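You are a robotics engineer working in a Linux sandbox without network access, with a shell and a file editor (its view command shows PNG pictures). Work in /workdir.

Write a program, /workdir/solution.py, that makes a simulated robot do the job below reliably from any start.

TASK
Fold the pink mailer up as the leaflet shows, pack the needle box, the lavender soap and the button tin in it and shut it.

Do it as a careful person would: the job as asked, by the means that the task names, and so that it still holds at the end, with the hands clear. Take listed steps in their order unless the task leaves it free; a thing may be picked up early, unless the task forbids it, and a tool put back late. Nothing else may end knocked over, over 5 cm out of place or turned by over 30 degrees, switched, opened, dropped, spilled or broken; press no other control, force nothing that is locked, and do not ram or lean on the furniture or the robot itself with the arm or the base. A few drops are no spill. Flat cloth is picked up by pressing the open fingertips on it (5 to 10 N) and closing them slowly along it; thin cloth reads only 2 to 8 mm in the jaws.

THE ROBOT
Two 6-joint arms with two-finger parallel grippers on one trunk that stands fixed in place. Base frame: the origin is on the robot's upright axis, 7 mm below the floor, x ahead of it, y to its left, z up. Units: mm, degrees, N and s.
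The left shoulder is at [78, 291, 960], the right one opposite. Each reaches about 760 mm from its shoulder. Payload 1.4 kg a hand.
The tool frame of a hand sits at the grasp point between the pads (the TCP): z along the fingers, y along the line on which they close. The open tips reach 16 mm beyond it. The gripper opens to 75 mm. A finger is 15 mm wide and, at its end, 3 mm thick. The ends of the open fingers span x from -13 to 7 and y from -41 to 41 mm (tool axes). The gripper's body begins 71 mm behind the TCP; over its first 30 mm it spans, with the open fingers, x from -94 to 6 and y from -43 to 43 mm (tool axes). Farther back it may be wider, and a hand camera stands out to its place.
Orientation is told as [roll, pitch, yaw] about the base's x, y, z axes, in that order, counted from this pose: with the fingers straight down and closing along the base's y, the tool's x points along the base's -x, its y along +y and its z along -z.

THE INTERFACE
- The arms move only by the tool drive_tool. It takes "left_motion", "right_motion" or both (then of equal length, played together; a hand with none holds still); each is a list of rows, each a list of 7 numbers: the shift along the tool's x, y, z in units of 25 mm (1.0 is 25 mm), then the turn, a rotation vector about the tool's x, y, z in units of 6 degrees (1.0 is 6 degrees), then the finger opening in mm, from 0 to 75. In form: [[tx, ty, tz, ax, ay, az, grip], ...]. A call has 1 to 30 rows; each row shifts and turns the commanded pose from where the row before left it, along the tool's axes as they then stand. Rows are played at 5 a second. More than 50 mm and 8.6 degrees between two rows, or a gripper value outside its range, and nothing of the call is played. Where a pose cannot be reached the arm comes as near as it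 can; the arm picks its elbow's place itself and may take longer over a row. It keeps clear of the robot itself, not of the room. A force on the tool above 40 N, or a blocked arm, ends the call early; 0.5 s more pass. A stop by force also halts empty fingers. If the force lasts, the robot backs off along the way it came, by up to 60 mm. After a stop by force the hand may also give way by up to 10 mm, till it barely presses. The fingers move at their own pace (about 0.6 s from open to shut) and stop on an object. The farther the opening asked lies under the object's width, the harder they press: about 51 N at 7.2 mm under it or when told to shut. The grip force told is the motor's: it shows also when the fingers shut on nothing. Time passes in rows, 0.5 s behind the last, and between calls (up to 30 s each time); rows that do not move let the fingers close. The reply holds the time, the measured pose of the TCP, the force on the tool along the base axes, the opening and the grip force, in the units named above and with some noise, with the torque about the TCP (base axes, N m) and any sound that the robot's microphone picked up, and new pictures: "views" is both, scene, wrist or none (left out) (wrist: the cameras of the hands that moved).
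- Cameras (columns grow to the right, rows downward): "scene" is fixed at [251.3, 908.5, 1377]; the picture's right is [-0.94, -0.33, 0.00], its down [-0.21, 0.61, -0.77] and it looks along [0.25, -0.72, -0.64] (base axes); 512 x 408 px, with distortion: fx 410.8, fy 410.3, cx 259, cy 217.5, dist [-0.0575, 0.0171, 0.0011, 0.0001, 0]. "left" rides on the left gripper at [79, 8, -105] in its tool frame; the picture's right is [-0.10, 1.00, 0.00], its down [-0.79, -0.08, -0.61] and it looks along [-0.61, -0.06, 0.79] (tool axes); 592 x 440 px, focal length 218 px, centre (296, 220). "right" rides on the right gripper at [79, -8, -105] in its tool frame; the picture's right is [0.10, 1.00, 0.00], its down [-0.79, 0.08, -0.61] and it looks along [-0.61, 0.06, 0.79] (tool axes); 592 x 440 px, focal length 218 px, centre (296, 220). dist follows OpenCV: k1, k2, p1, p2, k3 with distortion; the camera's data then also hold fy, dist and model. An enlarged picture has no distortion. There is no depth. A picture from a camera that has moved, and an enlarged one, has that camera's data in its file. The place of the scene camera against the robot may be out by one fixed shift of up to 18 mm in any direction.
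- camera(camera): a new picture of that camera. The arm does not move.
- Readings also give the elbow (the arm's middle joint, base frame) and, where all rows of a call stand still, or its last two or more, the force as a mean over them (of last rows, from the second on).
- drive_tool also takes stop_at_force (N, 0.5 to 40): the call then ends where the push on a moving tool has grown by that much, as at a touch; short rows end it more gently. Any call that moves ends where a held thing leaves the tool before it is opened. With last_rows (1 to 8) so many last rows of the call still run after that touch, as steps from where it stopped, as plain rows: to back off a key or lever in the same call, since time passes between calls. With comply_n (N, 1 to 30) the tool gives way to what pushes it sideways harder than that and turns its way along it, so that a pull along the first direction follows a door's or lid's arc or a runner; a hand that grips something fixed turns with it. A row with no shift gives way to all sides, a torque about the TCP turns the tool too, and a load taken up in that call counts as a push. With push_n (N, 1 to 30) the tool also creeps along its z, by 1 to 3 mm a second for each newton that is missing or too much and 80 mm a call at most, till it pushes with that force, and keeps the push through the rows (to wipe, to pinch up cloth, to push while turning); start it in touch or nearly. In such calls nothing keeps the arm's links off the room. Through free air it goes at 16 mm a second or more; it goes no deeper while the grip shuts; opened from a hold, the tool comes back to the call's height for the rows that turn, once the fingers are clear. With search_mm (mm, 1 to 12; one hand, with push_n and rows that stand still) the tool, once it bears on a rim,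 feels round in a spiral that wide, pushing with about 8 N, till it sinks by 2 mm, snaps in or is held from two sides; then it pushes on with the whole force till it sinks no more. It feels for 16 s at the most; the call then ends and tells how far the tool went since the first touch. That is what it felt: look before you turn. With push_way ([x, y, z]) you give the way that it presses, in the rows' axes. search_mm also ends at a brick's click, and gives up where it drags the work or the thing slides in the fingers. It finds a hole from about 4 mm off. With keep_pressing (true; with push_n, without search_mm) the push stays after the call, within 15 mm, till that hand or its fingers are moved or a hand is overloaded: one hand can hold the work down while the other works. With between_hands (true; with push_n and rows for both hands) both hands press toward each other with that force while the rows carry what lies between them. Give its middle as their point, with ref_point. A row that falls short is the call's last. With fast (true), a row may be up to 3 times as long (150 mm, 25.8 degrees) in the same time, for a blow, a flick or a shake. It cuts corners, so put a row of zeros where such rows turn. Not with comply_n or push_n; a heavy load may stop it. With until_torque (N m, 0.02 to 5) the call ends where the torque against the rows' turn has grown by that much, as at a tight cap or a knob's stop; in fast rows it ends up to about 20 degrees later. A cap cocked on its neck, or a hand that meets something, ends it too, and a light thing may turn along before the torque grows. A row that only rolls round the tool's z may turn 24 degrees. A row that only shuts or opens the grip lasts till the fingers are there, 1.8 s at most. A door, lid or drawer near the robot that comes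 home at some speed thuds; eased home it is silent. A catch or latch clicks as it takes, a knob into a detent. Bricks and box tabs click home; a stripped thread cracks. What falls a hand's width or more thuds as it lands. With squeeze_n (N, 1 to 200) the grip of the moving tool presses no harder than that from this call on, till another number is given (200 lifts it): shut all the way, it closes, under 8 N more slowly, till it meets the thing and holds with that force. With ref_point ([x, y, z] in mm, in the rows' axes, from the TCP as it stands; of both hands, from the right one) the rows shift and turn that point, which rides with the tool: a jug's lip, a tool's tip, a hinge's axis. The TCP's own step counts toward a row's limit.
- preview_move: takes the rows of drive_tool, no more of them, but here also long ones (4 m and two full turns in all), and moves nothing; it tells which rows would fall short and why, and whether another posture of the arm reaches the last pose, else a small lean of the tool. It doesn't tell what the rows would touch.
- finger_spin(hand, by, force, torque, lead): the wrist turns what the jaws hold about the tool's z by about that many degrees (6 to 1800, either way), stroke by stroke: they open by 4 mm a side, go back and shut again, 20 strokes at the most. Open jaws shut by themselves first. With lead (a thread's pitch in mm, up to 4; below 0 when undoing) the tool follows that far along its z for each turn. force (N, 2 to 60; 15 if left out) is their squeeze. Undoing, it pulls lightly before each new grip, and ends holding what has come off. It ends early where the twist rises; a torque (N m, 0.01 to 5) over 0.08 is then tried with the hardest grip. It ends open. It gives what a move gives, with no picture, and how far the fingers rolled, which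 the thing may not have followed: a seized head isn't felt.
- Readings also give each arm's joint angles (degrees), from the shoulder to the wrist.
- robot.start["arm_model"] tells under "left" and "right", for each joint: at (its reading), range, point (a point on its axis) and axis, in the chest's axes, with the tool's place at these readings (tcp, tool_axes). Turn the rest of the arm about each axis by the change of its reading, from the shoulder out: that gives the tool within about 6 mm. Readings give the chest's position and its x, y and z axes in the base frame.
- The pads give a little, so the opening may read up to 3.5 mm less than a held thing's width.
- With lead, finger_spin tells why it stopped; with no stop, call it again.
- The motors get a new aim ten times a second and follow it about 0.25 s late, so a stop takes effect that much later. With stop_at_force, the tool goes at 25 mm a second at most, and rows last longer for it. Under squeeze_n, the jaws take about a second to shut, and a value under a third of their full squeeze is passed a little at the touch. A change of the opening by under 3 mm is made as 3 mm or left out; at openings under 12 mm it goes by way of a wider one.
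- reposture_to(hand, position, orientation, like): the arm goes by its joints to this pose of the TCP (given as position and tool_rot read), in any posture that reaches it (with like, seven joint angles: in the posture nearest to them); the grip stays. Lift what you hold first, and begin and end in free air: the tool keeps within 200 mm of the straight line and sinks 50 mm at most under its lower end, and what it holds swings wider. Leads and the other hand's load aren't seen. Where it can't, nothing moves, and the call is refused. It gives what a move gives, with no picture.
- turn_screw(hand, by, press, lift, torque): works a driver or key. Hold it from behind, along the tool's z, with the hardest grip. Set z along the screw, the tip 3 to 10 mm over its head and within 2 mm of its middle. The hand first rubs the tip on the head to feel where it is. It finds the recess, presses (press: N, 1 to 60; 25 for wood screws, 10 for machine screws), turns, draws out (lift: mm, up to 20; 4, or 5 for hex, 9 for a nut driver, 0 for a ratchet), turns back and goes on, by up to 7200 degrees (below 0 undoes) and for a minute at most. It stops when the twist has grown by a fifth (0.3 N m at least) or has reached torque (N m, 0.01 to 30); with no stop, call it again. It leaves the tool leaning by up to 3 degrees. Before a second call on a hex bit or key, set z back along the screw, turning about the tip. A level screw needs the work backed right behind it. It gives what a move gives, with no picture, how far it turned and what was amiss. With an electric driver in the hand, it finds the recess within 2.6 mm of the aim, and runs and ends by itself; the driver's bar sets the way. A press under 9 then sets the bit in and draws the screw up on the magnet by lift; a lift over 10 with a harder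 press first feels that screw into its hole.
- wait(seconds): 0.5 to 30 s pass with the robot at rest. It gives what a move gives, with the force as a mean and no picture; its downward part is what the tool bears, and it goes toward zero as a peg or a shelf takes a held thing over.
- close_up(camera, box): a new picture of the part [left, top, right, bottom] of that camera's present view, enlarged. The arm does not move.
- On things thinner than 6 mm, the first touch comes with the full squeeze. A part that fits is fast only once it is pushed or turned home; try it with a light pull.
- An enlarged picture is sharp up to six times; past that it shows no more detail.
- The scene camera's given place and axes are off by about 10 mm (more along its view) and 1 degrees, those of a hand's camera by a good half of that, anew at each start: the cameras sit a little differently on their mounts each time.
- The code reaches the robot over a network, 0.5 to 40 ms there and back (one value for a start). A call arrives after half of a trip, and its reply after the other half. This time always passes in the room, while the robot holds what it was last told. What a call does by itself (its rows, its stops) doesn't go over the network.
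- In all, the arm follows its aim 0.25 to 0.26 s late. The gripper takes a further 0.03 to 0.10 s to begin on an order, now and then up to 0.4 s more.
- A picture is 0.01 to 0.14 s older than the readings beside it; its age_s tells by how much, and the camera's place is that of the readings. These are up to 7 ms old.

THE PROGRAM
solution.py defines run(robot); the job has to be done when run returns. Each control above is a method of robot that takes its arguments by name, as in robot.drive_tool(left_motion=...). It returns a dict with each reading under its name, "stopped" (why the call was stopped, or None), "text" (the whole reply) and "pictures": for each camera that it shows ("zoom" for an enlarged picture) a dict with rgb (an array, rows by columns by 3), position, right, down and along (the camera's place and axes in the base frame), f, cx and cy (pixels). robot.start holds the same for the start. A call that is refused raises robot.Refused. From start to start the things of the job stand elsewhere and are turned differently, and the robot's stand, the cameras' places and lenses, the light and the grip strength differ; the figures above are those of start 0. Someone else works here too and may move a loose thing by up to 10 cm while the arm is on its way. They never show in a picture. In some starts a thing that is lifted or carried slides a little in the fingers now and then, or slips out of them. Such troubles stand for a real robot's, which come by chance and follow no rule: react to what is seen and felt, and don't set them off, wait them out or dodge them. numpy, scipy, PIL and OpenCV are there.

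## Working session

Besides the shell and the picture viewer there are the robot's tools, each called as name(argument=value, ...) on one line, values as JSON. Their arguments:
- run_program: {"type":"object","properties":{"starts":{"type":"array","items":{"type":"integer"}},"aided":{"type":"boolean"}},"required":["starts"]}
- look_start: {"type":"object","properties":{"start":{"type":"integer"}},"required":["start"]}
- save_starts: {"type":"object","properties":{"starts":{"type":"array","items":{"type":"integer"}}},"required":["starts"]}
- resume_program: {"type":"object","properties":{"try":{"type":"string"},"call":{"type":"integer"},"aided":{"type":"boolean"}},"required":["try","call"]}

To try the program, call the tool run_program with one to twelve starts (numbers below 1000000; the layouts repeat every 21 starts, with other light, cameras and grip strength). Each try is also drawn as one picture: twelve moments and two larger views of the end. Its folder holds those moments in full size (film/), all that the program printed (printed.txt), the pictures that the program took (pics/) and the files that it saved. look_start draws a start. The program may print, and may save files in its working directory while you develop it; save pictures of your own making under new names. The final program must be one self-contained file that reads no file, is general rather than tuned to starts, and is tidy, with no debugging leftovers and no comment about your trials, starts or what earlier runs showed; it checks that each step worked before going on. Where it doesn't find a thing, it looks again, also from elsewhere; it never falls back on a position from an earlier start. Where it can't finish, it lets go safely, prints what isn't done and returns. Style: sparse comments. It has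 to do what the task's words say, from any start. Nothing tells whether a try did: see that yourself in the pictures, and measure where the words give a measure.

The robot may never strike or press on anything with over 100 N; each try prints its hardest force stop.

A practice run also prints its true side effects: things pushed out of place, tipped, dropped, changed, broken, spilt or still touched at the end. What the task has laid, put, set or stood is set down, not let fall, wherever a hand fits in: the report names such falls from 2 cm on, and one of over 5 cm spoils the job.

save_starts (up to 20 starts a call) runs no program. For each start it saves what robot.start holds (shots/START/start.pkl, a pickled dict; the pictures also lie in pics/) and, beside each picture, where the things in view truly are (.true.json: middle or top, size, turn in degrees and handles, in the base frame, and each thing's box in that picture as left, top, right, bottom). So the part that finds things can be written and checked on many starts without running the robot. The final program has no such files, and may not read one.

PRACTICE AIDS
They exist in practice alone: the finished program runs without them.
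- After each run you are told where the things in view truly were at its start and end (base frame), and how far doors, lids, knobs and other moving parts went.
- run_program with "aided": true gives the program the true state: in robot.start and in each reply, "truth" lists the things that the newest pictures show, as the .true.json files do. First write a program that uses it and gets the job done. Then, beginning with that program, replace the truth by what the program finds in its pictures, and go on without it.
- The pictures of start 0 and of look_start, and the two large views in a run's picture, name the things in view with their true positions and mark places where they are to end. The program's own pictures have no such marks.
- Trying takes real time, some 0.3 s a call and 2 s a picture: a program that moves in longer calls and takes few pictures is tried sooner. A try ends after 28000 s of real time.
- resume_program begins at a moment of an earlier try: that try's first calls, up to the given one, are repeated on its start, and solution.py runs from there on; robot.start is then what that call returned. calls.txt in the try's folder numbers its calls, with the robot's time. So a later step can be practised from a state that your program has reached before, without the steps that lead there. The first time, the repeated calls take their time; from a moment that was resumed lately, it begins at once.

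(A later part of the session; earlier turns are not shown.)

```bash
cd /workdir && cat src/20_arm.py && cat exp/dbg.py
```

```text
# ---------------------------------------------------------------- arms

STIFFNESS = vec(80, 80, 80, 10, 10, 10)
TYPICAL_LAG, GEAR_LOSS = vec(0.37, 0.65, 0.6, 0.52, 0.7, 0.6), 0.16
TIP_MARKS = np.array([[3.0, -38.7, 14.5], [3.0, 38.7, 14.5]])


class Arm:
    """One arm. Its poses are true poses of the fingertips: joint offsets and friction are made up for."""

    def __init__(self, side, reply):
        self.side = side
        self.offsets = np.zeros(6)
        self.mount = np.zeros(6)
        self.lag, self.sag = TYPICAL_LAG.copy(), np.zeros(6)
        self.read(reply)
        self.grip, self.spot, self.load, self.unsure = 75, 0 * Z, 0, False
        self.restart()

    def read(self, reply):
        axes = Rotation.from_euler('xyz', reply[self.side + '_tool_rot'], degrees=True).as_matrix() @ DOWN
        self.reading = np.array(reply[self.side + '_position'], float) + axes @ TIP, axes
        self.q = solve(self.side, *self.reading)[0]
        self.felt = np.array(reply[self.side + '_contact_force'], float)
        self.width = float(reply[self.side + '_width'])

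    def restart(self):
        self.command = self.reading
        self.aim = self.pose
        self.push, self.way, self.trim = np.zeros(3), np.zeros(6), np.zeros(6)

    @property
    def pose(self):
        return chain(self.side, self.q + self.offsets)[:2]

    @property
    def tip(self):
        return self.pose[0]

    def pressing(self, way):
        """How hard the fingertips press one way, from how far they stand off their aim."""
        levers = torques(self.side, self.q, way)
        return self.push @ way + (self.aim[0] - self.tip) @ way / max(1000 * levers @ (levers / STIFFNESS), 4)

    def joints_for(self, tip, axes):
        q, slack = solve(self.side, tip, axes)
        q = q - self.offsets
        return q, np.minimum(slack + 2, np.minimum(q - JOINT_LOW, JOINT_HIGH - q).min(-1))

    def slack(self, tip, axes):
        return self.joints_for(tip, axes)[1]

    def plan(self, path):
        """One state for each row along waypoints that may name at, axes, push, spot, grip, evenly, step and rows."""
        (tip, axes), push, grip, way, trim = self.aim, self.push, self.grip, self.way, self.trim
        last, spot, states = self.joints_for(tip, axes)[0], self.spot, []
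        for point in path:
            shift, swing = point.get('at', tip) - tip, turn_of(axes.T @ point.get('axes', axes))
            more, opening, spot = point.get('push', push) - push, point.get('grip', grip), point.get('spot', spot)
            count = int(np.ceil(max(point.get('rows', 1), np.linalg.norm(shift) / point.get('step', 25),
                                    np.linalg.norm(swing) / 7.5)))
            for grip in np.linspace(grip if 'evenly' in point else opening, opening, count + 1)[1:]:
                tip, axes, push = tip + shift / count, axes @ turn(swing / count), push + more / count
                q, slack = self.joints_for(tip, axes)
                way = np.clip(way + (q - last) / 0.12, -1, 1)
                trim, last = trim * np.exp(-abs(q - last) / 2), q
                loads = torques(self.side, q, push, spot), own_weight(self.side, q)
                press, weight = np.degrees(loads / STIFFNESS)
                target = q + (self.lag + GEAR_LOSS * abs(press + weight)) * way + self.sag + trim + press
                if slack < 0:
                    raise Trouble(f'the {self.side} hand does not reach {tip.round()}')
                target = np.clip(target, np.maximum(JOINT_LOW + 0.7, [-180, -180, 20, -180, -180, -180]),
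                                 JOINT_HIGH - 0.7)
                states.append(dict(command=chain(self.side, target)[:2], aim=(tip, axes),
                                   push=push, grip=grip, spot=spot, way=way, trim=trim))
        return states

    def nudge(self):
        """Lean on the joints that stuck short of the aim."""
        error = self.joints_for(*self.aim)[0] - self.q
        off = abs(error) > vec(0.08, 0.08, 0.1, 0.15, 0.2, 0.5)
        leaning = np.sign(error) * self.way > 0.9
        self.trim = np.where(off, np.where(leaning, np.clip(self.trim + 0.7 * error, -1, 1), 0), self.trim)
        self.way = np.where(off, np.sign(error), self.way)


def row_toward(start, end):
    """The longest allowed row from one commanded pose toward another, and the pose that it ends in."""
    tcp, axes = start[0] - start[1] @ TIP, start[1]
    shift, swing = end[0] - end[1] @ TIP - tcp, turn_of(axes.T @ end[1])
    count = int(max(np.linalg.norm(shift) / 49, np.linalg.norm(swing) / 8.4)) + 1
    row = [*(axes.T @ shift / count / 25).tolist(), *(swing / count / 6).tolist()]
    axes = axes @ turn(swing / count)
    return row, end if count == 1 else (tcp + shift / count + axes @ TIP, axes)


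class Rig:
    """The robot: both arms and the cameras."""

    def __init__(self, robot):
        self.robot = robot
        self.robot = robot if isinstance(robot, Spy) else Spy(robot)  # DEBUG
        self.left, self.right = self.arms = Arm('left', robot.start), Arm('right', robot.start)
        self.scene_mount = np.zeros(6)
        self.reply, self.clicks = robot.start, 0

    def other(self, arm):
        return self.right if arm is self.left else self.left

    def take(self, reply):
        self.reply = reply
        self.clicks += str(reply.get('heard')).count('click')
        for arm in self.arms:
            arm.read(reply)

    def move(self, arm, *path, **options):
        self.move_together({arm: path}, **options)

    def move_together(self, paths, **options):
        plans = {arm: arm.plan(path) for arm, path in paths.items()}
        due, length = 0, max(len(plan) for plan in plans.values())
        while due < length:
            motion, numbers = {arm.side + '_motion': [] for arm in plans}, []
            while due < length and len(numbers) < 30:
                states = [plan[min(due, len(plan) - 1)] for plan in plans.values()]
                for arm, state in zip(plans, states):
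                    row, command = row_toward(arm.command, state['command'])
                    motion[arm.side + '_motion'].append(row + [float(state['grip'])])
                    vars(arm).update(state, command=command)
                numbers.append(due)
                due += all(arm.command is state['command'] for arm, state in zip(plans, states))
            self.take(self.robot.drive_tool(**motion, **options))
            stop = self.reply['stopped']
            hitch = stop or ''.join(self.reply[key] for key in self.reply if 'out of reach' in key)
            card_slid = 'left the tool' in hitch and not any(arm.load for arm in plans)
            for arm in (self.arms if stop else plans if hitch else ()):
                arm.command, arm.unsure = arm.reading, True
                if not card_slid:
                    arm.restart()
            if card_slid:
                due = numbers[min(int(re.search(r'row (\d+)|$', hitch)[1] or 30), len(numbers)) - 1]
                plans = {arm: plans.get(arm) or arm.plan([{}]) for arm in self.arms}
            elif hitch:
                raise Trouble(hitch)

    def confirm(self, arm):
        """A stop changes the robot's commanded pose: set it to a known one again."""
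        if arm.unsure:
            tip, axes = arm.command
            angles = Rotation.from_matrix(axes @ DOWN).as_euler('xyz', degrees=True)
            with contextlib.suppress(self.robot.Refused):
                self.take(self.robot.reposture_to(hand=arm.side, position=(tip - axes @ TIP).tolist(),
                                                  orientation=angles.tolist()))
                arm.unsure = False

    def settle(self, arm, within=1.2, tries=3):
        for _ in range(tries):
            if np.linalg.norm(arm.tip - arm.aim[0]) < within:
                return
            arm.nudge()
            self.move(arm, {})

    def view(self, arm=None, box=None):
        """A new picture from a hand's camera, or else from the scene camera."""
        name = arm.side if arm else 'scene'
        if box is None:
            picture = self.robot.camera(camera=name)['pictures'][name]
        else:
            picture = self.robot.close_up(camera=name, box=[int(edge) for edge in box])['pictures']['zoom']
        return View(picture, self, arm)


import pickle, os, time
np.set_printoptions(precision=1,suppress=True,linewidth=200)
TRUE={'front wall':'front','back wall':'back','lid':'lid','tuck flap':'tuck'}
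for _n,_s in(('left',-1),('right',1)):
    for _a,_b in(('front ear','front ear'),('back ear','back ear'),('lid wing','wing'),('outer wall','outer'),('wall top','top'),('inner wall','inner')): TRUE[_n+' '+_a]=(_b,_s)
def short(n): return n if isinstance(n,str) else ''.join(w[0] for w in n[0].split())+'-+'[n[1]>0]
def fmt(m): return f'{m.state[:3]} y{m.yaw:.1f} '+' '.join(f'{short(n)}={m[n]:.0f}' for n in CREASES if abs(m[n])>=1)
class Spy:
    def __init__(s,robot):
        s.robot=robot;s.start=robot.start;s.Refused=robot.Refused;s.n=0;s.T={};s.moved=0;s.note(robot.start)
    def note(s,r):
        for t in r.get('truth') or []: t['n']=s.n;s.T[TRUE.get(t['name'].replace('pink mailer ',''),t['name'])]=t
        for l in r['text'].split('\n'):
            if 'sound' in l or 'heard' in l: print('   ##',s.n,l)
        if r.get('stopped'): print('   ## STOP',s.n,r['stopped'])
    def __getattr__(s,k):
        def f(**kw):
            r=getattr(s.robot,k)(**kw);s.n+=1
            if k=='drive_tool': s.moved=s.n
            s.note(r);return r
        return f
    def true(s):
        m=s.T.get('pink mailer')
        if not m: return ''
        p=f"{[int(c) for c in m['centre']]} y{m['yaw']:.0f} "+(f"t{m['tilt']} " if m['tilt'] else '')
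        new=p!=s.__dict__.get('oldp');s.oldp=p
        return (p if new else '')+s.changes()
    def changes(s):
        old=s.__dict__.setdefault('old',{});out=[]
        for n in CREASES:
            if n in s.T and s.T[n]['n']>=s.moved and abs(s.T[n]['now']-old.get(n,0))>=1.5: old[n]=s.T[n]['now'];out.append(f"{short(n)}={old[n]:.0f}")
        return ' '.join(out)
    def mailer(s):
        m=s.T['pink mailer'];return Mailer([*m['centre'],m['yaw'],0]+[s.T[n]['now'] if n in s.T else 0 for n in CREASES])
def overlay(view,m,name=None,reach=6):
    im=np.ascontiguousarray(view.rgb[...,::-1]).copy()
    tu,sh=m.placements();P=sh[EDGE_PANEL]+np.einsum('nij,nj->ni',tu[EDGE_PANEL],EDGE_POINT)
    vis=(m.cast(view.eye,P-view.eye)>.985)&((P-view.eye)@view.axes[:,2]>10)
    for p in view.project(P[vis]):
        if abs(p).max()<3000: cv2.circle(im,(int(round(p[0])),int(round(p[1]))),1,(255,0,0),-1)
    for p in match_edges(view,m,reach)[2]: im[int(round(p[1]))%im.shape[0],int(round(p[0]))%im.shape[1]]=(0,255,0)
    if name: cv2.imwrite(name,im)
    return im
def save_state(rig,name,say=1,**more):
    n=rig.robot.n+getattr(rig,'n0',0)
    pickle.dump(dict(arms=[dict(a.__dict__) for a in rig.arms],scene=rig.scene_mount,n=n,more=more),open(name+'.state','wb'));say and print('== state',name,'call',n)
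def load_state(rig,path):
    d=pickle.load(open(path,'rb'));rig.scene_mount=d['scene'];rig.n0=d['n']
    for a,s in zip(rig.arms,d['arms']): a.__dict__.update(s)
    return d['more']
def save_views(views,name):
    pickle.dump([{**{k:x for k,x in v.__dict__.items() if k not in('rig','tones','robot')},'arm':v.arm and v.arm.side,'postures':{a.side:q for a,q in v.postures.items()}} for v in views],open(name,'wb'))
def load_views(rig,name):
    out=[]
    for d in pickle.load(open(name,'rb')):
        v=View(dict(rgb=d['rgb'],f=1,cx=0,cy=0,right=X,down=Y,along=Z,position=Z),rig);v.__dict__.update(d)
        v.arm=d['arm'] and getattr(rig,d['arm']);v.postures={getattr(rig,s):q for s,q in d['postures'].items()};v.place();out.append(v)
    return out
def show(rig,arm,m,tag=''):
    I=lambda v:','.join(f'{x:.0f}' for x in v)
    print(rig.robot.n+getattr(rig,'n0',0),tag,arm.side[0],I(m.local(arm.tip)),'e',I((arm.tip-arm.aim[0])@m.axes),'F',I(arm.felt@m.axes),f'w{arm.width:.1f}' if arm.width>.3 else '',rig.robot.true())
DRY=PRECISE=False
def resume(robot,path):
    if 'scene' not in robot.start['pictures']: robot.start['pictures']['scene']=pickle.load(open(f"/workdir/shots/{int(path.split('start')[1].split('/')[0])%21}/start.pkl",'rb'))['pictures']['scene']
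    rig=Rig(Spy(robot));more=load_state(rig,'/workdir/runs/'+path+'.state');return thaw(rig,more)
def thaw(rig,more):
    t=Table.__new__(Table);t.__dict__.update(more['table']);t.low,t.tall=t.low.astype(float),t.tall.astype(float);th=things_to_pack()
    for x in th: x.__dict__.update(more['things'][x.name])
    t.things=th;H=Job(rig,Mailer(more['m']),t);H.things=th;H.truth=more['truth'];return H
def keep(H,name,say=0):
    t=dict(vars(H.table));t.pop('views',0);t.update(low=t['low'].astype(np.float16),tall=t['tall'].astype(np.float16),things=[x.name for x in t['things']])
    save_state(H.rig,name,say,m=H.mailer.state,truth=H.truth,table=t,things={x.name:dict(middle=x.middle,yaw=x.yaw,packed=x.packed) for x in H.things})
def callno(H): return H.rig.robot.n+getattr(H.rig,'n0',0)
def to_own(H,p): o,b,tw=H.truth;return o+b+turn(Z*tw)@(vec(*p)-o)
def true_mailer(H):
    S=H.rig.robot;m=Mailer(H.mailer.state);t=S.T.get('pink mailer')
    if t and t['n']>=S.moved: m.state[:2]=to_own(H,t['centre'])[:2];m.state[3]=m.yaw+wrap(t['yaw']+H.truth[2]-m.yaw)
    for n in CREASES:
        if n in S.T and S.T[n]['n']>=S.moved: m[n]=S.T[n]['now']
    return m
def diffs(m,t,lim=4):
    d=m.pose-t.pose;o=[f'xy{d[:2].round()}']*int(np.hypot(*d[:2])>5)+[f'yaw{d[2]:.1f}']*int(abs(d[2])>2)
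    t=t.folded({('inner',s):t['inner',s]+t['top',s]-m['top',s] for s in(-1,1)})
    return o+[f'{short(c)}={m[c]:.0f}({t[c]:.0f})' for c in CREASES if abs(m[c]-t[c])>lim and 'top' not in c]
def _see(H,views,shapes,expected,seen):
    n=callno(H);est=H.mailer;t=true_mailer(H);d=diffs(est,t,5);print('==',n,H.rig.robot.true(),*[f'q{seen:.2f}']*int(seen<.45),*(['~',*d] if d else []));save_views(views,f'look{n:04d}.views')
    pickle.dump(dict(expected=dict(expected),shapes=[s.state for s in shapes],true=t.state,est=est.state,q=seen),open(f'look{n:04d}.pkl','wb'))
    if np.linalg.norm((est.pose-t.pose)*[1,1,2])>18 or diffs(est.moved(*t.pose),t,16) or seen<=.33: print('WRONG')
    keep(H,f'{n}');return seen
Hands.see=_see
def _note(H,arm,tag):
    if getattr(H,'quiet',1): return
    if not DRY: H.rig.view(arm if tag[0]=='.' and not PRECISE else None)
    show(H.rig,arm,H.mailer,tag)
Hands.note=_note
def _note_survey(H):
    S=H.rig.robot;t=S.T['pink mailer'];o=vec(*t['centre']);H.truth=o,H.mailer.centre-o,wrap(H.mailer.yaw-t['yaw']);H.things=list(H.table.things)
    print('   bias',H.truth[1],round(H.truth[2],1),fmt(H.mailer),'things',*[f"{x.middle-to_own(H,S.T[x.name]['centre'])} {(x.yaw-H.truth[2]-S.T[x.name]['yaw']+90)%180-90:.0f}" for x in H.things if x.name in S.T])
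    n=callno(H);keep(H,f'{n}',1);save_views(H.table.views,f'survey{n:04d}.views');del H.table.views
Hands.note_survey=_note_survey
def plan_of(H,path):
    m=H.mailer
    for p in path: print('     ',m.local(p['at']),'z',p['axes'][:,2]@m.axes,'x',p['axes'][:,0]@m.axes,p['q'].round(),round(p.get('grip',-1)))
import sys,traceback
def logged(f):
    """Print to log.txt; only the last lines go to the reply."""
    def run(robot):
        with open('log.txt','w',1) as o,contextlib.redirect_stdout(o):
            try: f(robot);print('DONE')
            except Trouble as e: print('GAVE UP',e)
            except Exception: traceback.print_exc(file=o)
        print(''.join(open('log.txt').readlines()[-2:]))
    return run
def _snap(H,arm,tag,thing=None):
    if DRY: return
    v=H.rig.view(arm);n=callno(H);S=H.rig.robot;save_views([v],f'{tag}{n:04d}.views');T={k:t for k,t in S.T.items() if t['n']>=S.moved}
    pickle.dump(dict(guess=H.mailer.state,true=true_mailer(H).state,T=T),open(f'{tag}{n:04d}.pkl','wb'))
    if thing and thing.name in T:
        t=T[thing.name];m=S.mailer()
        if tag=='after': print('put',m.local(vec(*t['centre'])).round(),round((t['yaw']-m.yaw)%180-90),t['tilt'],end=' ')
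        else: print(tag,((to_own(H,t['centre'])-arm.tip)@arm.pose[1]).round(),end=' ')
Hands.snap=_snap
def verbose():
    b=Hands.begin
    def begin(H,plan):
        if plan.path: plan_of(H,(plan.hold or [])+plan.path)
        r=b(H,plan);H.holder and H.note(H.holder,'.hold');return r
    Hands.begin=begin
def loud(name):
    f=getattr(Job,name)
    def g(H,*a):
        Hands.quiet=0
        try: f(H,*a)
        finally: Hands.quiet=1
    g.__name__=name;setattr(Job,name,g)
def precise(side=1):
    global show,PRECISE;PRECISE=True
    def show(rig,arm,m,tag=''):
        I=lambda v,k=0:','.join(f'{x:.{k}f}' for x in v);S=rig.robot;t=S.T['pink mailer']
        A=lambda n:(f"{S.T[n]['now']:.1f}" if S.T[n]['n']>=S.moved else '?')
        print(S.n+getattr(rig,'n0',0),tag,arm.side[0],I(m.local(arm.tip),1),'e',I((arm.tip-arm.aim[0])@m.axes),'F',I(arm.felt@m.axes),f'w{arm.width:.1f} |',I(t['centre'][:2]),f"{t['yaw']:.0f}",t['tilt'] or '','| f',A('front'),'b',A('back'),'oti',*[A(c) for c in side_panels(side)[:3]])
def wrenches():
    t=Rig.take
    def take(rig,r):
        t(rig,r)
        with open('wrench.pkl','ab') as o: pickle.dump((rig.robot.n+getattr(rig,'n0',0),r['stopped'],{a.side:dict(q=a.q,cmd=solve(a.side,*a.command)[0],F=a.felt,T=r[a.side+'_ft_torque'],unsure=a.unsure,sag=a.sag,push=a.push) for a in rig.arms},r['text'] if r['stopped'] else ''),o)
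    Rig.take=take
```

```bash
cd /workdir && cat runs/109_start13/log.txt | cut -c1-150 | head -60; echo ======; cat runs/110_start13/log.txt | cut -c1-150 | head -70
```

```text
plan 14 right 404 .down r 77.2,19.6,62.6 e -1,-5,3 F 4,-4,4 w47.4 | 388,74 -88  | f 91.6 b 68.2 oti 90.3 12.5 97.6
406 .ease l -99.9,-28.7,42.1 e -5,-7,-5 F -1,4,3 w2.6 | 388,72 -87  | f 87.9 b 68.2 oti 89.9 12.4 104.6
410 .down r 75.8,23.0,53.4 e -4,-2,3 F 5,-4,2 w38.9 | 388,77 -86  | f ? b 91.4 oti 87.9 9.8 123.1
412 .down r 78.7,25.8,45.3 e -4,1,7 F 1,-2,6 w32.6 | 388,77 -86  | f ? b 91.3 oti 89.7 9.8 134.4
414 .down r 81.4,26.4,32.4 e -2,1,5 F -2,1,3 w32.6 | 388,77 -86  | f ? b 91.3 oti 90.3 10.8 140.2
416 .down r 90.6,24.8,18.8 e -4,-1,6 F 2,0,12 w11.1 | 388,77 -86  | f ? b 91.2 oti 90.4 52.6 124.6
419 .ease l -100.5,19.0,40.1 e -5,-3,-7 F -3,-4,1 w2.6 | 388,77 -86  | f ? b 86.7 oti 89.5 72.6 100.9
421 .shut r 92.4,25.9,21.4 e 3,0,-2 F 1,-0,0 w9.2 | 387,75 -86  | f ? b 86.1 oti 90.0 67.9 112.1
   ## 28 heard: click, click
428 .p34 r 97.4,18.3,7.4 e 2,-8,-5 F -2,-4,35 w9.2 | 385,75 -85  | f ? b 85.8 oti 89.7 80.4 99.9
430 .end r 91.2,26.0,17.2 e -4,0,5 F 0,-3,16 w17.0 | 386,73 -84  | f ? b 85.8 oti 89.7 81.5 98.6
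== 437 [386, 72, 751] y-84 lid=-38 fe-=82 be-=81 fe+=90 be+=90 o+=90 t+=82 i+=98
plan 9 left == 451 front=88 ~ tuck=4(-1)
plan 2 left == 470 [386, 71, 751] y-84 fe-=84 t-=3 i-=52 ~ fe-=79(84)
plan 17 left 476 .down l -76.4,23.0,58.9 e 1,-2,-1 F -3,-2,2 w46.6 | 391,67 -86  | f 88.0 b ? oti 90.1 11.4 104.1
478 .down l -76.6,23.5,50.2 e 3,-1,-1 F -5,-3,5 w38.1 | 391,67 -86  | f 88.0 b ? oti 90.3 11.8 122.3
480 .down l -80.8,24.3,38.2 e 2,-1,-0 F 0,-1,6 w31.8 | 391,67 -86  | f 88.0 b ? oti 90.3 10.8 137.6
482 .down l -83.0,24.1,27.3 e 0,-1,0 F -1,-1,6 w32.6 | 391,67 -86  | f 88.0 b ? oti 90.3 13.6 139.1
   ## STOP 84 stopped in row 4 (left hand): the held thing left the tool; the commanded pose is now the measured one
485 .down l -92.6,23.1,19.7 e 2,-7,3 F -7,-5,25 w9.2 | 392,67 -86  | f 88.0 b ? oti 90.3 74.6 105.6
   ## 87 heard: click, click
488 .shut l -92.5,18.5,20.2 e -0,-5,-4 F 1,3,0 w9.6 | 392,67 -86  | f 89.1 b ? oti 89.7 87.0 93.4
490 .p24 l -96.1,16.6,14.9 e -1,-14,-2 F -2,-14,35 w9.2 | 392,67 -86  | f 89.2 b ? oti 89.7 89.8 90.5
493 .end l -90.5,18.8,17.6 e 4,-11,1 F -1,-12,28 w17.4 | 392,67 -86  | f 89.2 b ? oti 89.6 89.8 89.7
== 502 [392, 67, 751] y-86 fe-=90 be-=90 o-=90 t-=90 i-=90 ~ tuck=8(-1)
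DONE
======
plan 14 right 404 .down r 75.8,20.1,63.6 e -2,-5,4 F 4,-7,5 w48.5 | 387,75 -88  | f 91.7 b 68.2 oti 90.3 11.9 96.0
406 .ease l -99.0,-30.1,41.7 e -4,-8,-5 F -0,4,2 w2.6 | 387,72 -86  | f 88.1 b 68.2 oti 89.8 11.9 104.4
410 .down r 76.5,22.4,53.2 e -3,-3,3 F 4,-4,4 w38.9 | 387,75 -85  | f ? b 91.4 oti 87.7 10.0 123.2
412 .down r 73.4,24.1,43.1 e -4,-1,4 F 2,-1,5 w44.4 | 387,75 -85  | f ? b 91.3 oti 88.4 9.8 126.2
414 .down r 72.6,25.5,31.7 e -2,0,5 F 0,-1,4 w50.7 | 387,75 -85  | f ? b 91.3 oti 88.5 9.8 128.5
416 .down r 79.9,17.1,18.0 e -15,-9,6 F -2,-1,20 w50.3 | 387,75 -85  | f ? b 91.3 oti 89.4 9.6 135.4
418 .17 r 92.6,20.9,15.7 e -2,-5,3 F -1,-2,21 w16.6 | 387,75 -85  | f ? b 91.1 oti 89.7 70.1 105.6
420 .ease l -99.3,18.1,39.5 e -4,-4,-7 F -4,-4,1 w2.6 | 387,75 -85  | f ? b 86.2 oti 89.7 70.3 105.5
422 .shut r 94.0,21.7,21.2 e 1,1,-1 F -3,4,0 w8.9 | 386,72 -85  | f ? b 85.5 oti 90.1 66.0 113.9
428 .p32 r 98.9,15.7,8.9 e 4,-10,-3 F 1,-10,35 w8.9 | 385,72 -85  | f ? b 85.4 oti 90.3 67.7 112.3
431 .end r 93.0,21.5,17.0 e -2,-4,5 F 1,-6,20 w16.6 | 386,72 -84  | f ? b 85.3 oti 89.7 70.1 106.9
433 .17 r 92.9,21.2,16.2 e -2,-5,4 F 0,-5,23 w16.6 | 386,72 -84  | f ? b 85.3 oti 89.7 70.1 106.9
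435 .ease l -97.3,19.1,42.2 e -2,-7,-7 F -3,-5,2 w2.6 | 386,72 -84  | f ? b 82.0 oti 89.7 70.1 106.9
437 .shut r 94.9,20.0,20.9 e 2,-1,-2 F -1,3,-0 w8.9 | 385,71 -85  | f ? b 81.7 oti 90.2 63.3 116.5
443 .p32 r 100.1,14.3,8.5 e 5,-12,-4 F 1,-10,35 w9.2 | 385,71 -85  | f ? b 81.9 oti 90.0 69.3 110.7
446 .end r 93.9,22.3,16.3 e -1,-4,4 F -0,-6,18 w17.0 | 385,70 -84  | f ? b 82.3 oti 89.7 76.6 102.7
   ## 49 heard: click, click
450 .end r 93.9,22.9,16.2 e -1,-3,4 F -0,-6,18 w17.4 | 385,70 -83  | f 91.0 b 87.5 oti 89.7 80.9 99.0
== 457 [395, 50, 751] y-78 front=91 lid=-39 fe-=82 be-=74 fe+=90 be+=90 o+=90 t+=80 i+=99
plan 9 left == 471 i-=35
plan 2 left == 490 i-=38
   best pose None 23 29
plan 29 left 496 .down l -113.0,18.0,41.5 e -35,-7,-18 F -9,-2,4 w48.5 | 408,17 -80  | f 89.8 b 86.8 oti 24.0 10.2 72.0
498 .down l -113.0,17.2,40.2 e -33,-8,-11 F -11,-2,3 w39.6 | 408,17 -80  | f 89.5 b 86.2 oti 27.6 12.8 79.4
500 .down l -115.1,17.0,29.8 e -37,-8,-10 F -8,1,6 w45.5 | 408,17 -80  | f 89.5 b 87.4 oti 18.9 12.2 87.1
502 .down l -117.7,17.0,13.6 e -43,-8,-13 F -6,1,5 w48.8 | 408,17 -80  | f 89.5 b 87.5 oti 6.6 11.6 98.8
504 .down l -123.6,14.9,5.3 e -29,-11,-7 F -6,-3,26 w50.3 | 408,17 -80  | f 89.5 b 87.5 oti -0.0 5.8 107.8
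506 .17 l -132.4,17.6,7.8 e -37,-8,-5 F -3,-1,25 w20.4 | 408,17 -80  | f 89.5 b 87.5 oti -0.0 -0.6 119.8
508 .shut l -140.7,14.9,13.1 e -8,-3,-2 F -1,2,2 w7.0 | 408,17 -80  | f 89.5 b 87.6 oti -0.0 0.0 98.4
514 .p32 l -143.0,9.6,5.6 e -48,-16,-7 F -3,-5,37 w8.1 | 408,17 -80  | f 89.5 b 87.6 oti -0.0 -1.0 111.6
517 .end l -134.2,14.6,9.0 e -39,-11,-3 F -3,-2,21 w18.1 | 408,17 -80  | f 89.5 b 87.6 oti -0.0 -0.8 110.6
519 .17 l -134.3,14.1,8.9 e -39,-12,-4 F -1,-2,26 w18.1 | 408,17 -80  | f 89.5 b 87.6 oti -0.0 -0.8 110.6
521 .shut l -144.3,7.8,9.9 e -10,-6,-6 F 0,3,-0 w3.0 | 408,17 -80  | f 89.5 b 87.6 oti 1.0 2.6 89.1
527 .p32 l -147.3,4.3,2.9 e -52,-22,-9 F -4,-7,36 w3.0 | 408,17 -80  | f 89.5 b 87.6 oti -0.0 -1.0 106.1
530 .end l -147.4,6.7,6.4 e -52,-19,-6 F -4,-7,23 w15.9 | 408,17 -80  | f 89.5 b 87.6 oti -0.1 2.4 93.8
532 .17 l -147.9,6.4,6.4 e -53,-20,-6 F -3,-5,25 w15.9 | 408,17 -80  | f 89.5 b 87.6 oti -0.1 2.4 93.8
534 .shut l -147.1,-1.8,7.2 e 1,-8,-6 F 4,2,-0 w2.6 | 408,17 -80  | f 89.5 b 87.6 oti 0.4 3.5 86.5
536 .p24 l -147.0,-5.0,1.4 e -52,-31,-11 F -6,-12,33 w2.6 | 408,17 -80  | f 89.5 b 87.6 oti -0.0 0.5 103.7
539 .end l -150.7,-3.3,6.4 e -56,-29,-6 F -6,-9,27 w16.3 | 408,17 -80  | f 89.5 b 87.6 oti -0.0 0.4 93.5
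541 .17 l -152.3,-4.2,5.3 e -57,-30,-7 F -5,-8,30 w16.3 | 408,17 -80  | f 89.5 b 87.6 oti -0.0 0.4 93.5
543 .shut l -148.2,-9.5,8.3 e 4,-5,-4 F 2,1,0 w2.2 | 408,18 -80  | f 89.5 b 87.6 oti 1.3 3.7 84.3
545 .p24 l -147.6,-12.3,1.3 e -53,-38,-11 F -4,-13,35 w2.2 | 408,18 -80  | f 89.5 b 87.6 oti -0.1 0.6 104.5
   ## STOP 147 stopped in row 2 (left hand): the force on the tool passed its limit at 47 N (the readings are from after the stop); the commanded pose
GAVE UP stopped in row 2 (left hand): the force on the tool passed its limit at 47 N (the readings are from after the stop); the commanded pose is now
```

```bash
cd /workdir && cat exp/feas.py exp/ed.py mk.sh build.sh && sed -n 1,226p src/45_plan.py
```

```text
exec(open('/workdir/exp/sim.py').read())
class Done(Exception): pass
def bare_table(z):
    t=Table.__new__(Table);t.height=z-1.4;t.things=[];t.low=t.tall=np.full((250,400),500.);t.offset=150;t.inward=X;return t
def job_at(pose,folds={},z=742):
    return Job(Rig(Spy(Fake())),Mailer([pose[0],pose[1],z,pose[2],0]+[0]*len(CREASES)).folded(folds),bare_table(z))
def recipe_of(H,step,*a):
    def p(r,*_): raise Done(r)
    H.prepare=p
    try: getattr(H,step)(*a)
    except Done as d: del H.prepare;return d.args[0]
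_G={}
def _one(p):
    H=_G['H'];pl=H.plan(*_G['r'](H.mailer.moved(*p)));return '.' if not pl.path else ('0123456789' if pl.arm.side=='left' else 'abcdefghij')[int(pl.cost//10)]
def fmap(step,folds,*a,xs=(340,380,420),ys=(0,80,160,240,320),ws=range(-15,-151,-15),r=None):
    H=_G['H']=job_at((400,0,-90),folds);_G['r']=r or recipe_of(H,step,*a);print(step,a,'yaw',list(ws),'x',xs)
    with multiprocessing.get_context('fork').Pool(2) as P:
        for y in ys: print(f'{y:4}','|'.join(''.join(P.map(_one,[(x,y,w) for w in ws],1)) for x in xs),flush=True)
WALLS={'front':80,'back':74,'lid':-37}
TRAY={'front':89,'back':89,'lid':-38,**{(k,s):90 for s in(-1,1) for k in('front ear','back ear','outer','top','inner')}}
def worst(H,arm,p):
    b=balls(arm.side,p['q'],p.get('grip',0));out=[]
    for n in NAMES:
        g=p['shape'].distance(b,[k for k in NAMES if k!=n]);l=BALL_ROOM+BALL_RADIUS-g
        if n in p.get('touch',()): l=np.where(BULKY,l-8,-9)
        if l.max()>1: i=l.argmax();out.append(f'{short(n)}:{l.max():.0f}@{HAND[i,:3] if i<len(HAND) else i}')
    l=BALL_ROOM+BALL_RADIUS-(b[:,2]-H.table.height+2)
    return out+[f'table:{l.max():.0f}']*int(l.max()>1)+[f'plate:{j:.0f}' for j in [jostling(bodies(arm,p['q'],20,p.get('push',0*Z)),[])] if j>1]
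def explain(H,pts,arm):
    c,path=H.planner.stroke(arm,pts,limit=200);print(arm.side,round(min(c,999)))
    g=0
    for p in path or []: g=p.setdefault('grip',g);m=p['shape'];print('  ',m.local(p['at']).round(),'z',p['axes'][:,2]@m.axes,'x',p['axes'][:,0]@m.axes,p['q'].round(),*worst(H,arm,p))
def sub(path,a,b):
    s=open(path).read();assert s.count(a)==1,(path,a,s.count(a));open(path,'w').write(s.replace(a,b))
def between(path,a,b,new):
    s=open(path).read();i=s.index(a);j=s.index(b,i) if b else len(s);open(path,'w').write(s[:i]+new+s[j:])
#!/bin/bash
# mk.sh STATE 'python statements' : builds a resume experiment with notes on
cd /workdir; cat > exp/cur.py <<EOT
@logged
def run(robot):
    H=resume(robot,'$1');Hands.quiet=${3:-0}
    $2
EOT
./build.sh exp/cur.py
#!/bin/bash
cd /workdir; cat src/*.py exp/dbg.py > /tmp/l.py
if [ -z "$1" ]; then cat src/*.py | grep -v '# DEBUG$' > solution.py; else cat /tmp/l.py "$@" > solution.py; fi
python3 exp/chk.py
# ---------------------------------------------------------------- keeping clear

def hand_balls():
    """Balls that fill the shut hand: place from the fingertips, radius, finger (-1, 0, 1) and room wanted."""
    balls = []
    for finger in (-1, 1):
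        for back, radius, across in ((3, 1.5, [0]), (6, 1.7, [-1]), (9, 2, [-2]), (13, 2.4, [-11, -4, 3]),
                                     (18, 2.8, [-18, -7, 3]), (25, 3.5, [-26, -12, 2]), (34, 5, [-34, -17, 1]),
                                     (45, 7, [-42, -22, -1]), (58, 10, [-58, -32, -4]), (73, 12, [-79, -42, -5])):
            balls += [(x, finger * radius, -back, radius, finger, min(back * 0.2 - 0.5, 10)) for x in across]
    balls += [(x, y, -92, 14, 0, 10) for x in (-80, -55, -30, -5) for y in (-29, 0, 29)]
    balls += [(-42, 0, -back, 32, 0, 12) for back in (125, 155)]
    balls += [(x, 0, -128, 10, 0, 10) for x in (10, 30, 50)] + [(84, 0, -131, 23, 0, 10)]
    return np.array(balls, float)


def all_attitudes():
    leans = [turn(heading(around) * tilt) for tilt in range(0, 101, 10)
             for around in np.linspace(0, 360, max(4 * round(6.4 * sin(tilt) + 0.45), 1), endpoint=False)]
    return (np.array(leans)[:, None] @ DOWN @ spin(Z, np.arange(0, 360, 15))).reshape(-1, 3, 3)


def pinching(normal, play=(0,)):
    """Attitudes that close along a way, give or take some degrees of tilt."""
    first = np.roll(attitude(normal, Z + 0.001 * X), -1, 1)
    both = np.array([first, first @ spin(Z, 180)])
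    return (both[:, None, None] @ spin(Y, np.arange(0, 360, 5))[:, None] @ spin(X, vec(*play))).reshape(-1, 3, 3)


HAND, PALM_EDGE = hand_balls(), vec(8, 0, -87)
BALL_RADIUS = np.r_[HAND[:, 3], 34, 40, 54, 52, 50, 48, 47, 47, 42, 42, 42, 50]
BALL_ROOM = np.r_[HAND[:, 5], [14] * 12]
BALL_GROUPS = [24, 48, 62, 66, 68, 74]  # finger, finger, palm, camera, wrist, forearm, upper arm
BULKY, COARSE = BALL_RADIUS > 6, (BALL_RADIUS > 11) | (BALL_RADIUS < 1.6)
ATTITUDES = all_attitudes()
PLATE = vec(60, 0, 873), vec(125, 425, 22)


def balls(side, q, grip):
    tip, axes, joints = chain(side, q)
    hand = tip[..., None, :] + (HAND[:, :3] + np.outer(HAND[:, 4], Y) * grip / 2) @ np.swapaxes(axes, -1, -2)
    (shoulder, _), (elbow, across), (cuff, _), (wrist, motor) = joints[1:5]
    crook = elbow + 0.06 * (cuff - elbow) + 0.22 * np.cross(cuff - elbow, across)
    links = [wrist, wrist + 64 * motor, *np.linspace(crook, cuff, 6), *np.linspace(shoulder, elbow, 5)[1:]]
    return np.concatenate([hand, np.stack(links, -2)], -2)


def leaning(arm, q, push):
    """The posture to command for a push."""
    return q - arm.offsets + np.degrees(torques(arm.side, q, push) / STIFFNESS) * (1 + GEAR_LOSS)


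def bodies(arm, q, grip, push=0 * Z):
    """An arm's balls as they truly lie and as they are commanded: the robot keeps these, too, clear of itself."""
    return balls(arm.side, np.array([q, leaning(arm, q, push)]), grip)


def sweep(arm, path):
    """The arm's bodies along a path, with and without its pushes."""
    stances, commands = [], []
    for point in (point for point in path if 'alone' not in point):
        for push in 0 * Z, point.get('push', 0 * Z):
            command = leaning(arm, point['q'], push)
            if not commands or span(np.array(commands), command).min() > 4:
                commands.append(command)
                stances.append(bodies(arm, point['q'], point.get('grip', 20), push))
    return stances


def standing(arm):
    return sweep(arm, [dict(q=solve(arm.side, *arm.aim)[0], grip=arm.grip, push=arm.push)])


def jostling(own, others):
    """By how many mm an arm's bodies are too near to the robot's plate or to the other arm's."""
    own, radius, lacks = own[..., COARSE, :], BALL_RADIUS[COARSE], []
    for kind, room in enumerate((11, 19)):
        gaps = box_distance(own[kind], *PLATE) - 2 * kind
        for other in others:
            apart = distance.cdist(other[kind, COARSE], own[kind].reshape(-1, 3)) - radius[:, None]
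            gaps = np.minimum(gaps, apart.min(0).reshape(gaps.shape))
        lacks.append((room + radius - gaps).max(-1))
    return np.maximum(*lacks) * 1.5


def entry(hold, axes):
    """The pose from which a hand begins a hold that ends in some attitude."""
    axes = turn(hold.get('askew', 0 * Z)) @ axes
    return hold['first'] - 1.5 * hold.get('grip', 0) * axes[..., 2], axes


class Planner:
    """Finds postures and paths that keep the hands clear of the mailer, the table's things and each other."""

    def __init__(self, rig, table):
        self.rig, self.table = rig, table
        self.chance, self.caution = np.random.default_rng(0), 0

    def crowding(self, arm, q, grip, shapes, others, touch=(), least=0, push=0 * Z):
        """By how many mm each posture lacks the room it wants."""
        points, _ = own = bodies(arm, q, grip, push)
        gaps = np.minimum(points[..., 2] - self.table.height + 2, self.table.room(points))
        for shape in shapes:
            gaps = np.minimum(gaps, shape.distance(points, touch))
            if touch:
                gaps[..., BULKY] = np.minimum(gaps[..., BULKY], shape.distance(points[..., BULKY, :]) + 8)
        gaps[..., 0] -= arm.load
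        return np.maximum((np.maximum(BALL_ROOM, least) + BALL_RADIUS - gaps).max(-1), jostling(own, others) + self.caution)

    def hindrance(self, arm, q, grip, point, others):
        """The cost of some postures at a stroke's point, from the room they lack and from how far they yield."""
        shapes = [] if 'hug' in point else [point['shape'], *point.get('later', ())]
        push = point.get('push', 0 * Z)
        lack = self.crowding(arm, q, grip, shapes, others, point.get('touch', ()), point.get('room', 0), push)
        command = leaning(arm, q, push)
        over = np.maximum(np.maximum(JOINT_LOW - command, command - JOINT_HIGH) + 2, 0).sum(1)
        return (span(command + arm.offsets, q) / 8) ** 2 + over ** 2 + np.maximum(lack, 0) ** 2 / 2

    def stroke(self, arm, points, others=(), limit=90):
        """Choose the hand's attitude at each point of a stroke; returns its cost and its waypoints.

        A point names at (a place, or a function of the attitudes) and the mailer's shape by then. It may
        name the attitudes allowed (options), a cost of them (wish) and the panels that the fingers may touch.
        """
        layers, grip = [], 0
        for point in points:
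            grip = point.get('grip', grip)
            axes = point.get('options', point['shape'].axes @ ATTITUDES)
            cost = point.get('wish', lambda _: 0)(axes) + np.zeros(len(axes))
            axes, cost = axes[cost < 25], cost[cost < 25]
            at = point['at'](axes) if callable(point['at']) else np.tile(point['at'], (len(axes), 1))
            q, slack = arm.joints_for(at, axes)
            q += arm.offsets
            if 'first' in point:
                slack = np.minimum(slack, arm.slack(*entry(point, axes)))
            cost += point.get('toll', 0) + 3 / np.maximum(slack - 2, 0.1) + (q[:, 4] / 75) ** 8 + ('wary' in point) * beyond(-slack, -9, 2.5)
            borne = (at[:, 2] > self.table.height + 5) | (self.table.inland(at) > 15)
            at, axes, q, cost = (values[borne & (slack > 3.5)] for values in (at, axes, q, cost))
            before = np.zeros(len(q), int)
            if layers:
                _, last_axes, last_q, last_cost, _ = layers[-1]
                last_axes = point.get('turned', np.eye(3)) @ last_axes
                change = 12 * point.get('steady', 1) * (3 - axes.reshape(-1, 9) @ last_axes.reshape(-1, 9).T)
                change += last_cost + 99 * (abs(q[:, 5:] - last_q[:, 5]) > point.get('roll', 70))
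                before, cost = change.argmin(1), cost + change.min(1)
            order, enough = np.argsort(cost), limit
            for first in range(0, len(order), 100):
                batch = order[first:first + 100]
                if cost[batch[0]] < enough:
                    cost[batch] += self.hindrance(arm, q[batch], grip, point, () if 'alone' in point else others)
                    enough = min(enough, cost[batch].min() + (0.01 if point is points[-1] else 20))
            if not (cost < enough).any():
                return np.inf, None
            layers.append([values[cost < enough] for values in (at, axes, q, cost, before)])
        path, index = [], layers[-1][3].argmin()
        for point, (at, axes, q, _, before) in zip(points[::-1], layers[::-1]):
            path.insert(0, dict(point, at=at[index], axes=axes[index], q=q[index]))
            index = before[index]
        return layers[-1][3].min(), path

    def route(self, arm, goal, mailer, grip=None):
        """Waypoints through free air from the arm's aim to a posture."""
        ends, others = np.array([solve(arm.side, *arm.aim)[0], goal]), standing(self.rig.other(arm))
        grip = arm.grip if grip is None else grip
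        tight = self.crowding(arm, ends, grip, [mailer], others, least=10)

        def free(a, b):
            q = np.linspace(a, b, int(span(a, b).max() / 1.6) + 2)
            allowed = np.maximum((tight + 1 - span(q[..., None, :], ends) / 2).max(-1), -3) + leeway
            return (self.crowding(arm, q, grip, [mailer], others, least=10) <= allowed).all(0)

        for leeway in 0, 7:
            stops, trail = [ends[0]], self.connect(arm.side, ends, free)
            if trail:
                break
        else:
            raise Trouble('a hand finds no free way')
        while trail:
            reached = max(i for i, stop in enumerate(trail) if i == 0 or free(stops[-1], stop))
            stops, trail = stops + [trail[reached]], trail[reached + 1:]
        postures = np.vstack([np.linspace(a, b, int(span(a, b) / 6.5) + 2)[1:] for a, b in zip(stops, stops[1:])])
        tips, tools, _ = chain(arm.side, postures)
        steps = np.clip(tips[:, 2] - self.table.height, 6, 22 if arm.load else 45)
        return ([dict(grip=grip, rows=4)] * int(abs(grip - arm.grip) > 10)
                + [dict(at=at, axes=axes, step=step, push=0 * Z, grip=grip) for at, axes, step in zip(tips, tools, steps)])

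    def connect(self, side, ends, free):
        """Grow a tree of free moves from each end till they meet; returns the postures after the first."""
        trees = [[[end]] for end in ends]
        for growth in range(45):
            tips = [np.array([branch[-1] for branch in tree]) for tree in trees]
            gaps = span(tips[0][:, None], tips[1])
            lengths = gaps + span(tips[0], ends[0])[:, None] + span(tips[1], ends[1])
            order = np.argsort(lengths if growth < 2 else gaps * self.chance.uniform(0.4, 1, gaps.shape), axis=None)
            for first in range(0, min(len(order), 60 if growth < 2 else 6), 6):
                near, far = np.unravel_index(order[first:first + 6], gaps.shape)
                for i in np.nonzero(free(tips[0][near], tips[1][far]))[0]:
                    return trees[0][near[i]][1:] + trees[1][far[i]][::-1]
            for tree, nodes in zip(trees, tips):
                parents, grown = self.sprouts(nodes, ends) if growth else sidesteps(side, nodes[0])
                tree += [tree[parents[i]] + [grown[i]] for i in np.nonzero(free(nodes[parents], grown))[0][:10]]
        return None

    def sprouts(self, nodes, ends):
        lures = ends.mean(0) + [0, -15, 0, 0, 0, 0] + self.chance.normal(0, [25, 20, 25, 35, 35, 45], (25, 6))
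        lures = np.clip(lures, np.maximum(JOINT_LOW + 6, [-180, -180, 35, -180, -180, -180]), JOINT_HIGH - 6)
        parents = span(lures[:, None], nodes).argmin(1)
        share = self.chance.uniform(4, 22, 25) / span(lures, nodes[parents])
        return parents, nodes[parents] + (lures - nodes[parents]) * np.minimum(share, 1)[:, None]


def sidesteps(side, q):
    """A posture, and those with the hand drawn back, raised or shifted from it without being turned."""
    tip, axes, _ = chain(side, q)
    shifts = [0 * Z, -50 * axes[:, 2], -100 * axes[:, 2], 45 * Z, 100 * Z,
              *[90 * heading(angle) + 20 * Z for angle in range(90, 271, 45)]]
    postures, slack = solve(side, tip + np.array(shifts), np.tile(axes, (len(shifts), 1, 1)))
    postures = postures[slack >= min(slack[0], 5)]
    return np.zeros(len(postures), int), postures


def span(a, b):
    """The length of a move between two postures, in weighted degrees."""
    return np.linalg.norm((a - b) * [1.3, 1.2, 1.1, 0.9, 0.9, 0.9], axis=-1)
```

```bash
cd /workdir && cat > /tmp/e.py <<'EOF'
exec(open('/workdir/exp/ed.py').read())
P='src/70_job.py'
between(P,"    def raise_side(self, side):","    def open_side",'''    def raise_side(self, side):
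        """Take a side by its inner wall and bend first that crease and then the outer wall's."""
        def recipe(mailer):
            outer, top, inner = (mailer[crease] for crease in side_panels(side)[:3])
            folds = [*np.linspace((outer, top, max(inner, 42 - outer - top)), (1, 10, 98), 4),
                     *np.linspace((29, 8, 73), (84, 3, 24), 3), (52, 5, 58)]
            points = leading([mailer.folded(side_folds(side, values)) for values in folds],
                             (('inner', side), (side * 226, -18), (side, -0.4)), steady=100, ease=45, first=mailer)
            for point, (inward, down, rows) in zip(points[4:], ((0, 3, 1), (0, 6, 10), (0, 1, 1), (2, 0, 1), (6, 0, 12), (0, 0, 3))):
                point.update(push=mailer.way(-side * inward, 0, -down), rows=rows)
            spots = [(-side * u, -5) for u in (65, 40, 130)][:3 - mailer.rolled(-side)]
            return [points], pins(mailer, spots, 24) + ridge_pins(mailer, [-side] * mailer.rolled(-side))

        arm, path = self.prepare(recipe, SQUARE, 24)
        self.guide(arm, path[1:], squeeze_n=40)
        self.look(side_folds(side, (46, 4, 54)))

''')
between(P,"    def press_tabs","    def press_home",'''    def press_tabs(self, arm, palm, squeeze):
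        """Slide a side's tabs over their slots with its ridge unloaded, then press it and lever against the fingers' grip."""
        clicks, ridge, force = self.rig.clicks, palm['at'] + palm['axes'] @ PALM_EDGE, 22
        self.rig.move(arm, dict(at=arm.tip + 7 * Z, push=-2 * Z, rows=4), dict(grip=0, rows=9), squeeze_n=squeeze)
        self.note(arm, '.shut')  # DEBUG
        for angle in 0, 0, 3, 6, 9, 12, 15:
            lever = turn(self.mailer.way(angle, 0))
            self.rig.move(arm, dict(palm, at=ridge + lever @ (palm['at'] - ridge), axes=lever @ palm['axes'], push=-force * Z))
            self.note(arm, f'.p{force:.0f}/{angle}')  # DEBUG
            if self.rig.clicks > clicks:
                return
            force += np.clip(32 - np.linalg.norm(arm.felt), -4, 4)
        self.rig.move(arm, dict(grip=17, rows=5))

''')
P='src/55_strokes.py'
sub(P,"def ridge_pins(shape, force=22):","def ridge_pins(shape, sides=(-1, 1), force=22):")
sub(P,"touch=[*side_panels(s), ('wing', s)]) for s in (-1, 1)]","touch=[*side_panels(s), ('wing', s)]) for s in sides]")
EOF
python3 /tmp/e.py && grep -n "def rolled" -A3 src/30_model.py && ./build.sh exp/cur.py && cat > /tmp/f.py <<'EOF'
exec(open('/workdir/exp/feas.py').read())
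E={(k,s):80 for s in(-1,1) for k in('front ear','back ear')}
f1={**WALLS,**E,('inner',1):27}
f2={**TRAY,('outer',-1):0,('top',-1):3,('inner',-1):27,('front ear',-1):82,('back ear',-1):82}
t=time.time()
fmap('raise_side',f1,1,xs=(370,400,430),ys=(-40,20,80,140),ws=range(-60,-121,-10))
fmap('raise_side',f2,-1,xs=(370,400,430),ys=(-40,20,80,140),ws=range(-60,-121,-10))
print(time.time()-t)
EOF
OMP_NUM_THREADS=1 python3 /tmp/f.py
```

```text
132:    def rolled(self, side):
133-        """Whether a side has caught: else its outer wall would have sprung back."""
134-        return self['outer', side] > 78
135-
raise_side (1,) yaw [-60, -70, -80, -90, -100, -110, -120] x (370, 400, 430)multiprocessing.pool.RemoteTraceback: 
"""
Traceback (most recent call last):
  File "<string>", line 15, in _one
  File "<string>", line 1940, in recipe
TypeError: can't multiply sequence by non-int of type 'numpy.bool'
"""

The above exception was the direct cause of the following exception:

Traceback (most recent call last):
  File "/tmp/f.py", line 6, in <module>
    fmap('raise_side',f1,1,xs=(370,400,430),ys=(-40,20,80,140),ws=range(-60,-121,-10))
    ~~~~^^^^^^^^^^^^^^^^^^^^^^^^^^^^^^^^^^^^^^^^^^^^^^^^^^^^^^^^^^^^^^^^^^^^^^^^^^^^^^
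  File "<string>", line 19, in fmap
  File "<string>", line 19, in <genexpr>
TypeError: can't multiply sequence by non-int of type 'numpy.bool'
```

```bash
cd /workdir && cat > /tmp/e.py <<'EOF'
exec(open('/workdir/exp/ed.py').read())
P='src/70_job.py'
sub(P,"""            spots = [(-side * u, -5) for u in (65, 40, 130)][:3 - mailer.rolled(-side)]
            return [points], pins(mailer, spots, 24) + ridge_pins(mailer, [-side] * mailer.rolled(-side))
""","""            outside = ridge_pins(mailer, [-side]) if mailer.rolled(-side) else pins(mailer, [(-side * 130, 0)], 24)
            return [points], pins(mailer, [(-side * u, -5) for u in (65, 40)], 24) + outside
""")
EOF
python3 /tmp/e.py && ./build.sh exp/cur.py && OMP_NUM_THREADS=1 python3 /tmp/f.py
```

```text
raise_side (1,) yaw [-60, -70, -80, -90, -100, -110, -120] x (370, 400, 430)
 -40 aaaad..|aaaab..|aaaaae.
  20 aaaae..|aaaad..|aaaaa..
  80 aaab...|aaaaf..|aaaac..
 140 aaae...|aaaa...|aaaa...
raise_side (-1,) yaw [-60, -70, -80, -90, -100, -110, -120] x (370, 400, 430)
 -40 ...1111|..41111|..21111
  20 ..41121|..21111|..11111
  80 ..31111|.511111|.411111
 140 ..21112|.511111|.211111
47.674535274505615
```

```bash
cd /workdir && sed -i 's/max(inner, 42 - outer - top)/max(inner, 56 - outer - top)/' src/70_job.py && cat > exp/cur.py <<'EOF'
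@logged
def run(robot):
    H=resume(robot,'104_start13/399');precise(1);loud('roll_side');loud('raise_side')
    H.roll_side(1);H.start_side(-1);precise(-1);verbose();H.raise_side(-1);H.roll_side(-1)
EOF
./build.sh exp/cur.py && OMP_NUM_THREADS=1 python3 /tmp/f.py
```

```text
raise_side (1,) yaw [-60, -70, -80, -90, -100, -110, -120] x (370, 400, 430)
 -40 aaaac..|aaaaaf.|aaaaad.
  20 aaaae..|aaaac..|aaaaa..
  80 aaab...|aaaae..|aaaac..
 140 aaae...|aaab...|aaaa...
raise_side (-1,) yaw [-60, -70, -80, -90, -100, -110, -120] x (370, 400, 430)
 -40 ..51111|..31111|..21111
  20 ..31121|..11111|.511111
  80 ..21111|.411111|.311111
 140 ..21112|.411111|5211111
50.82812786102295
```

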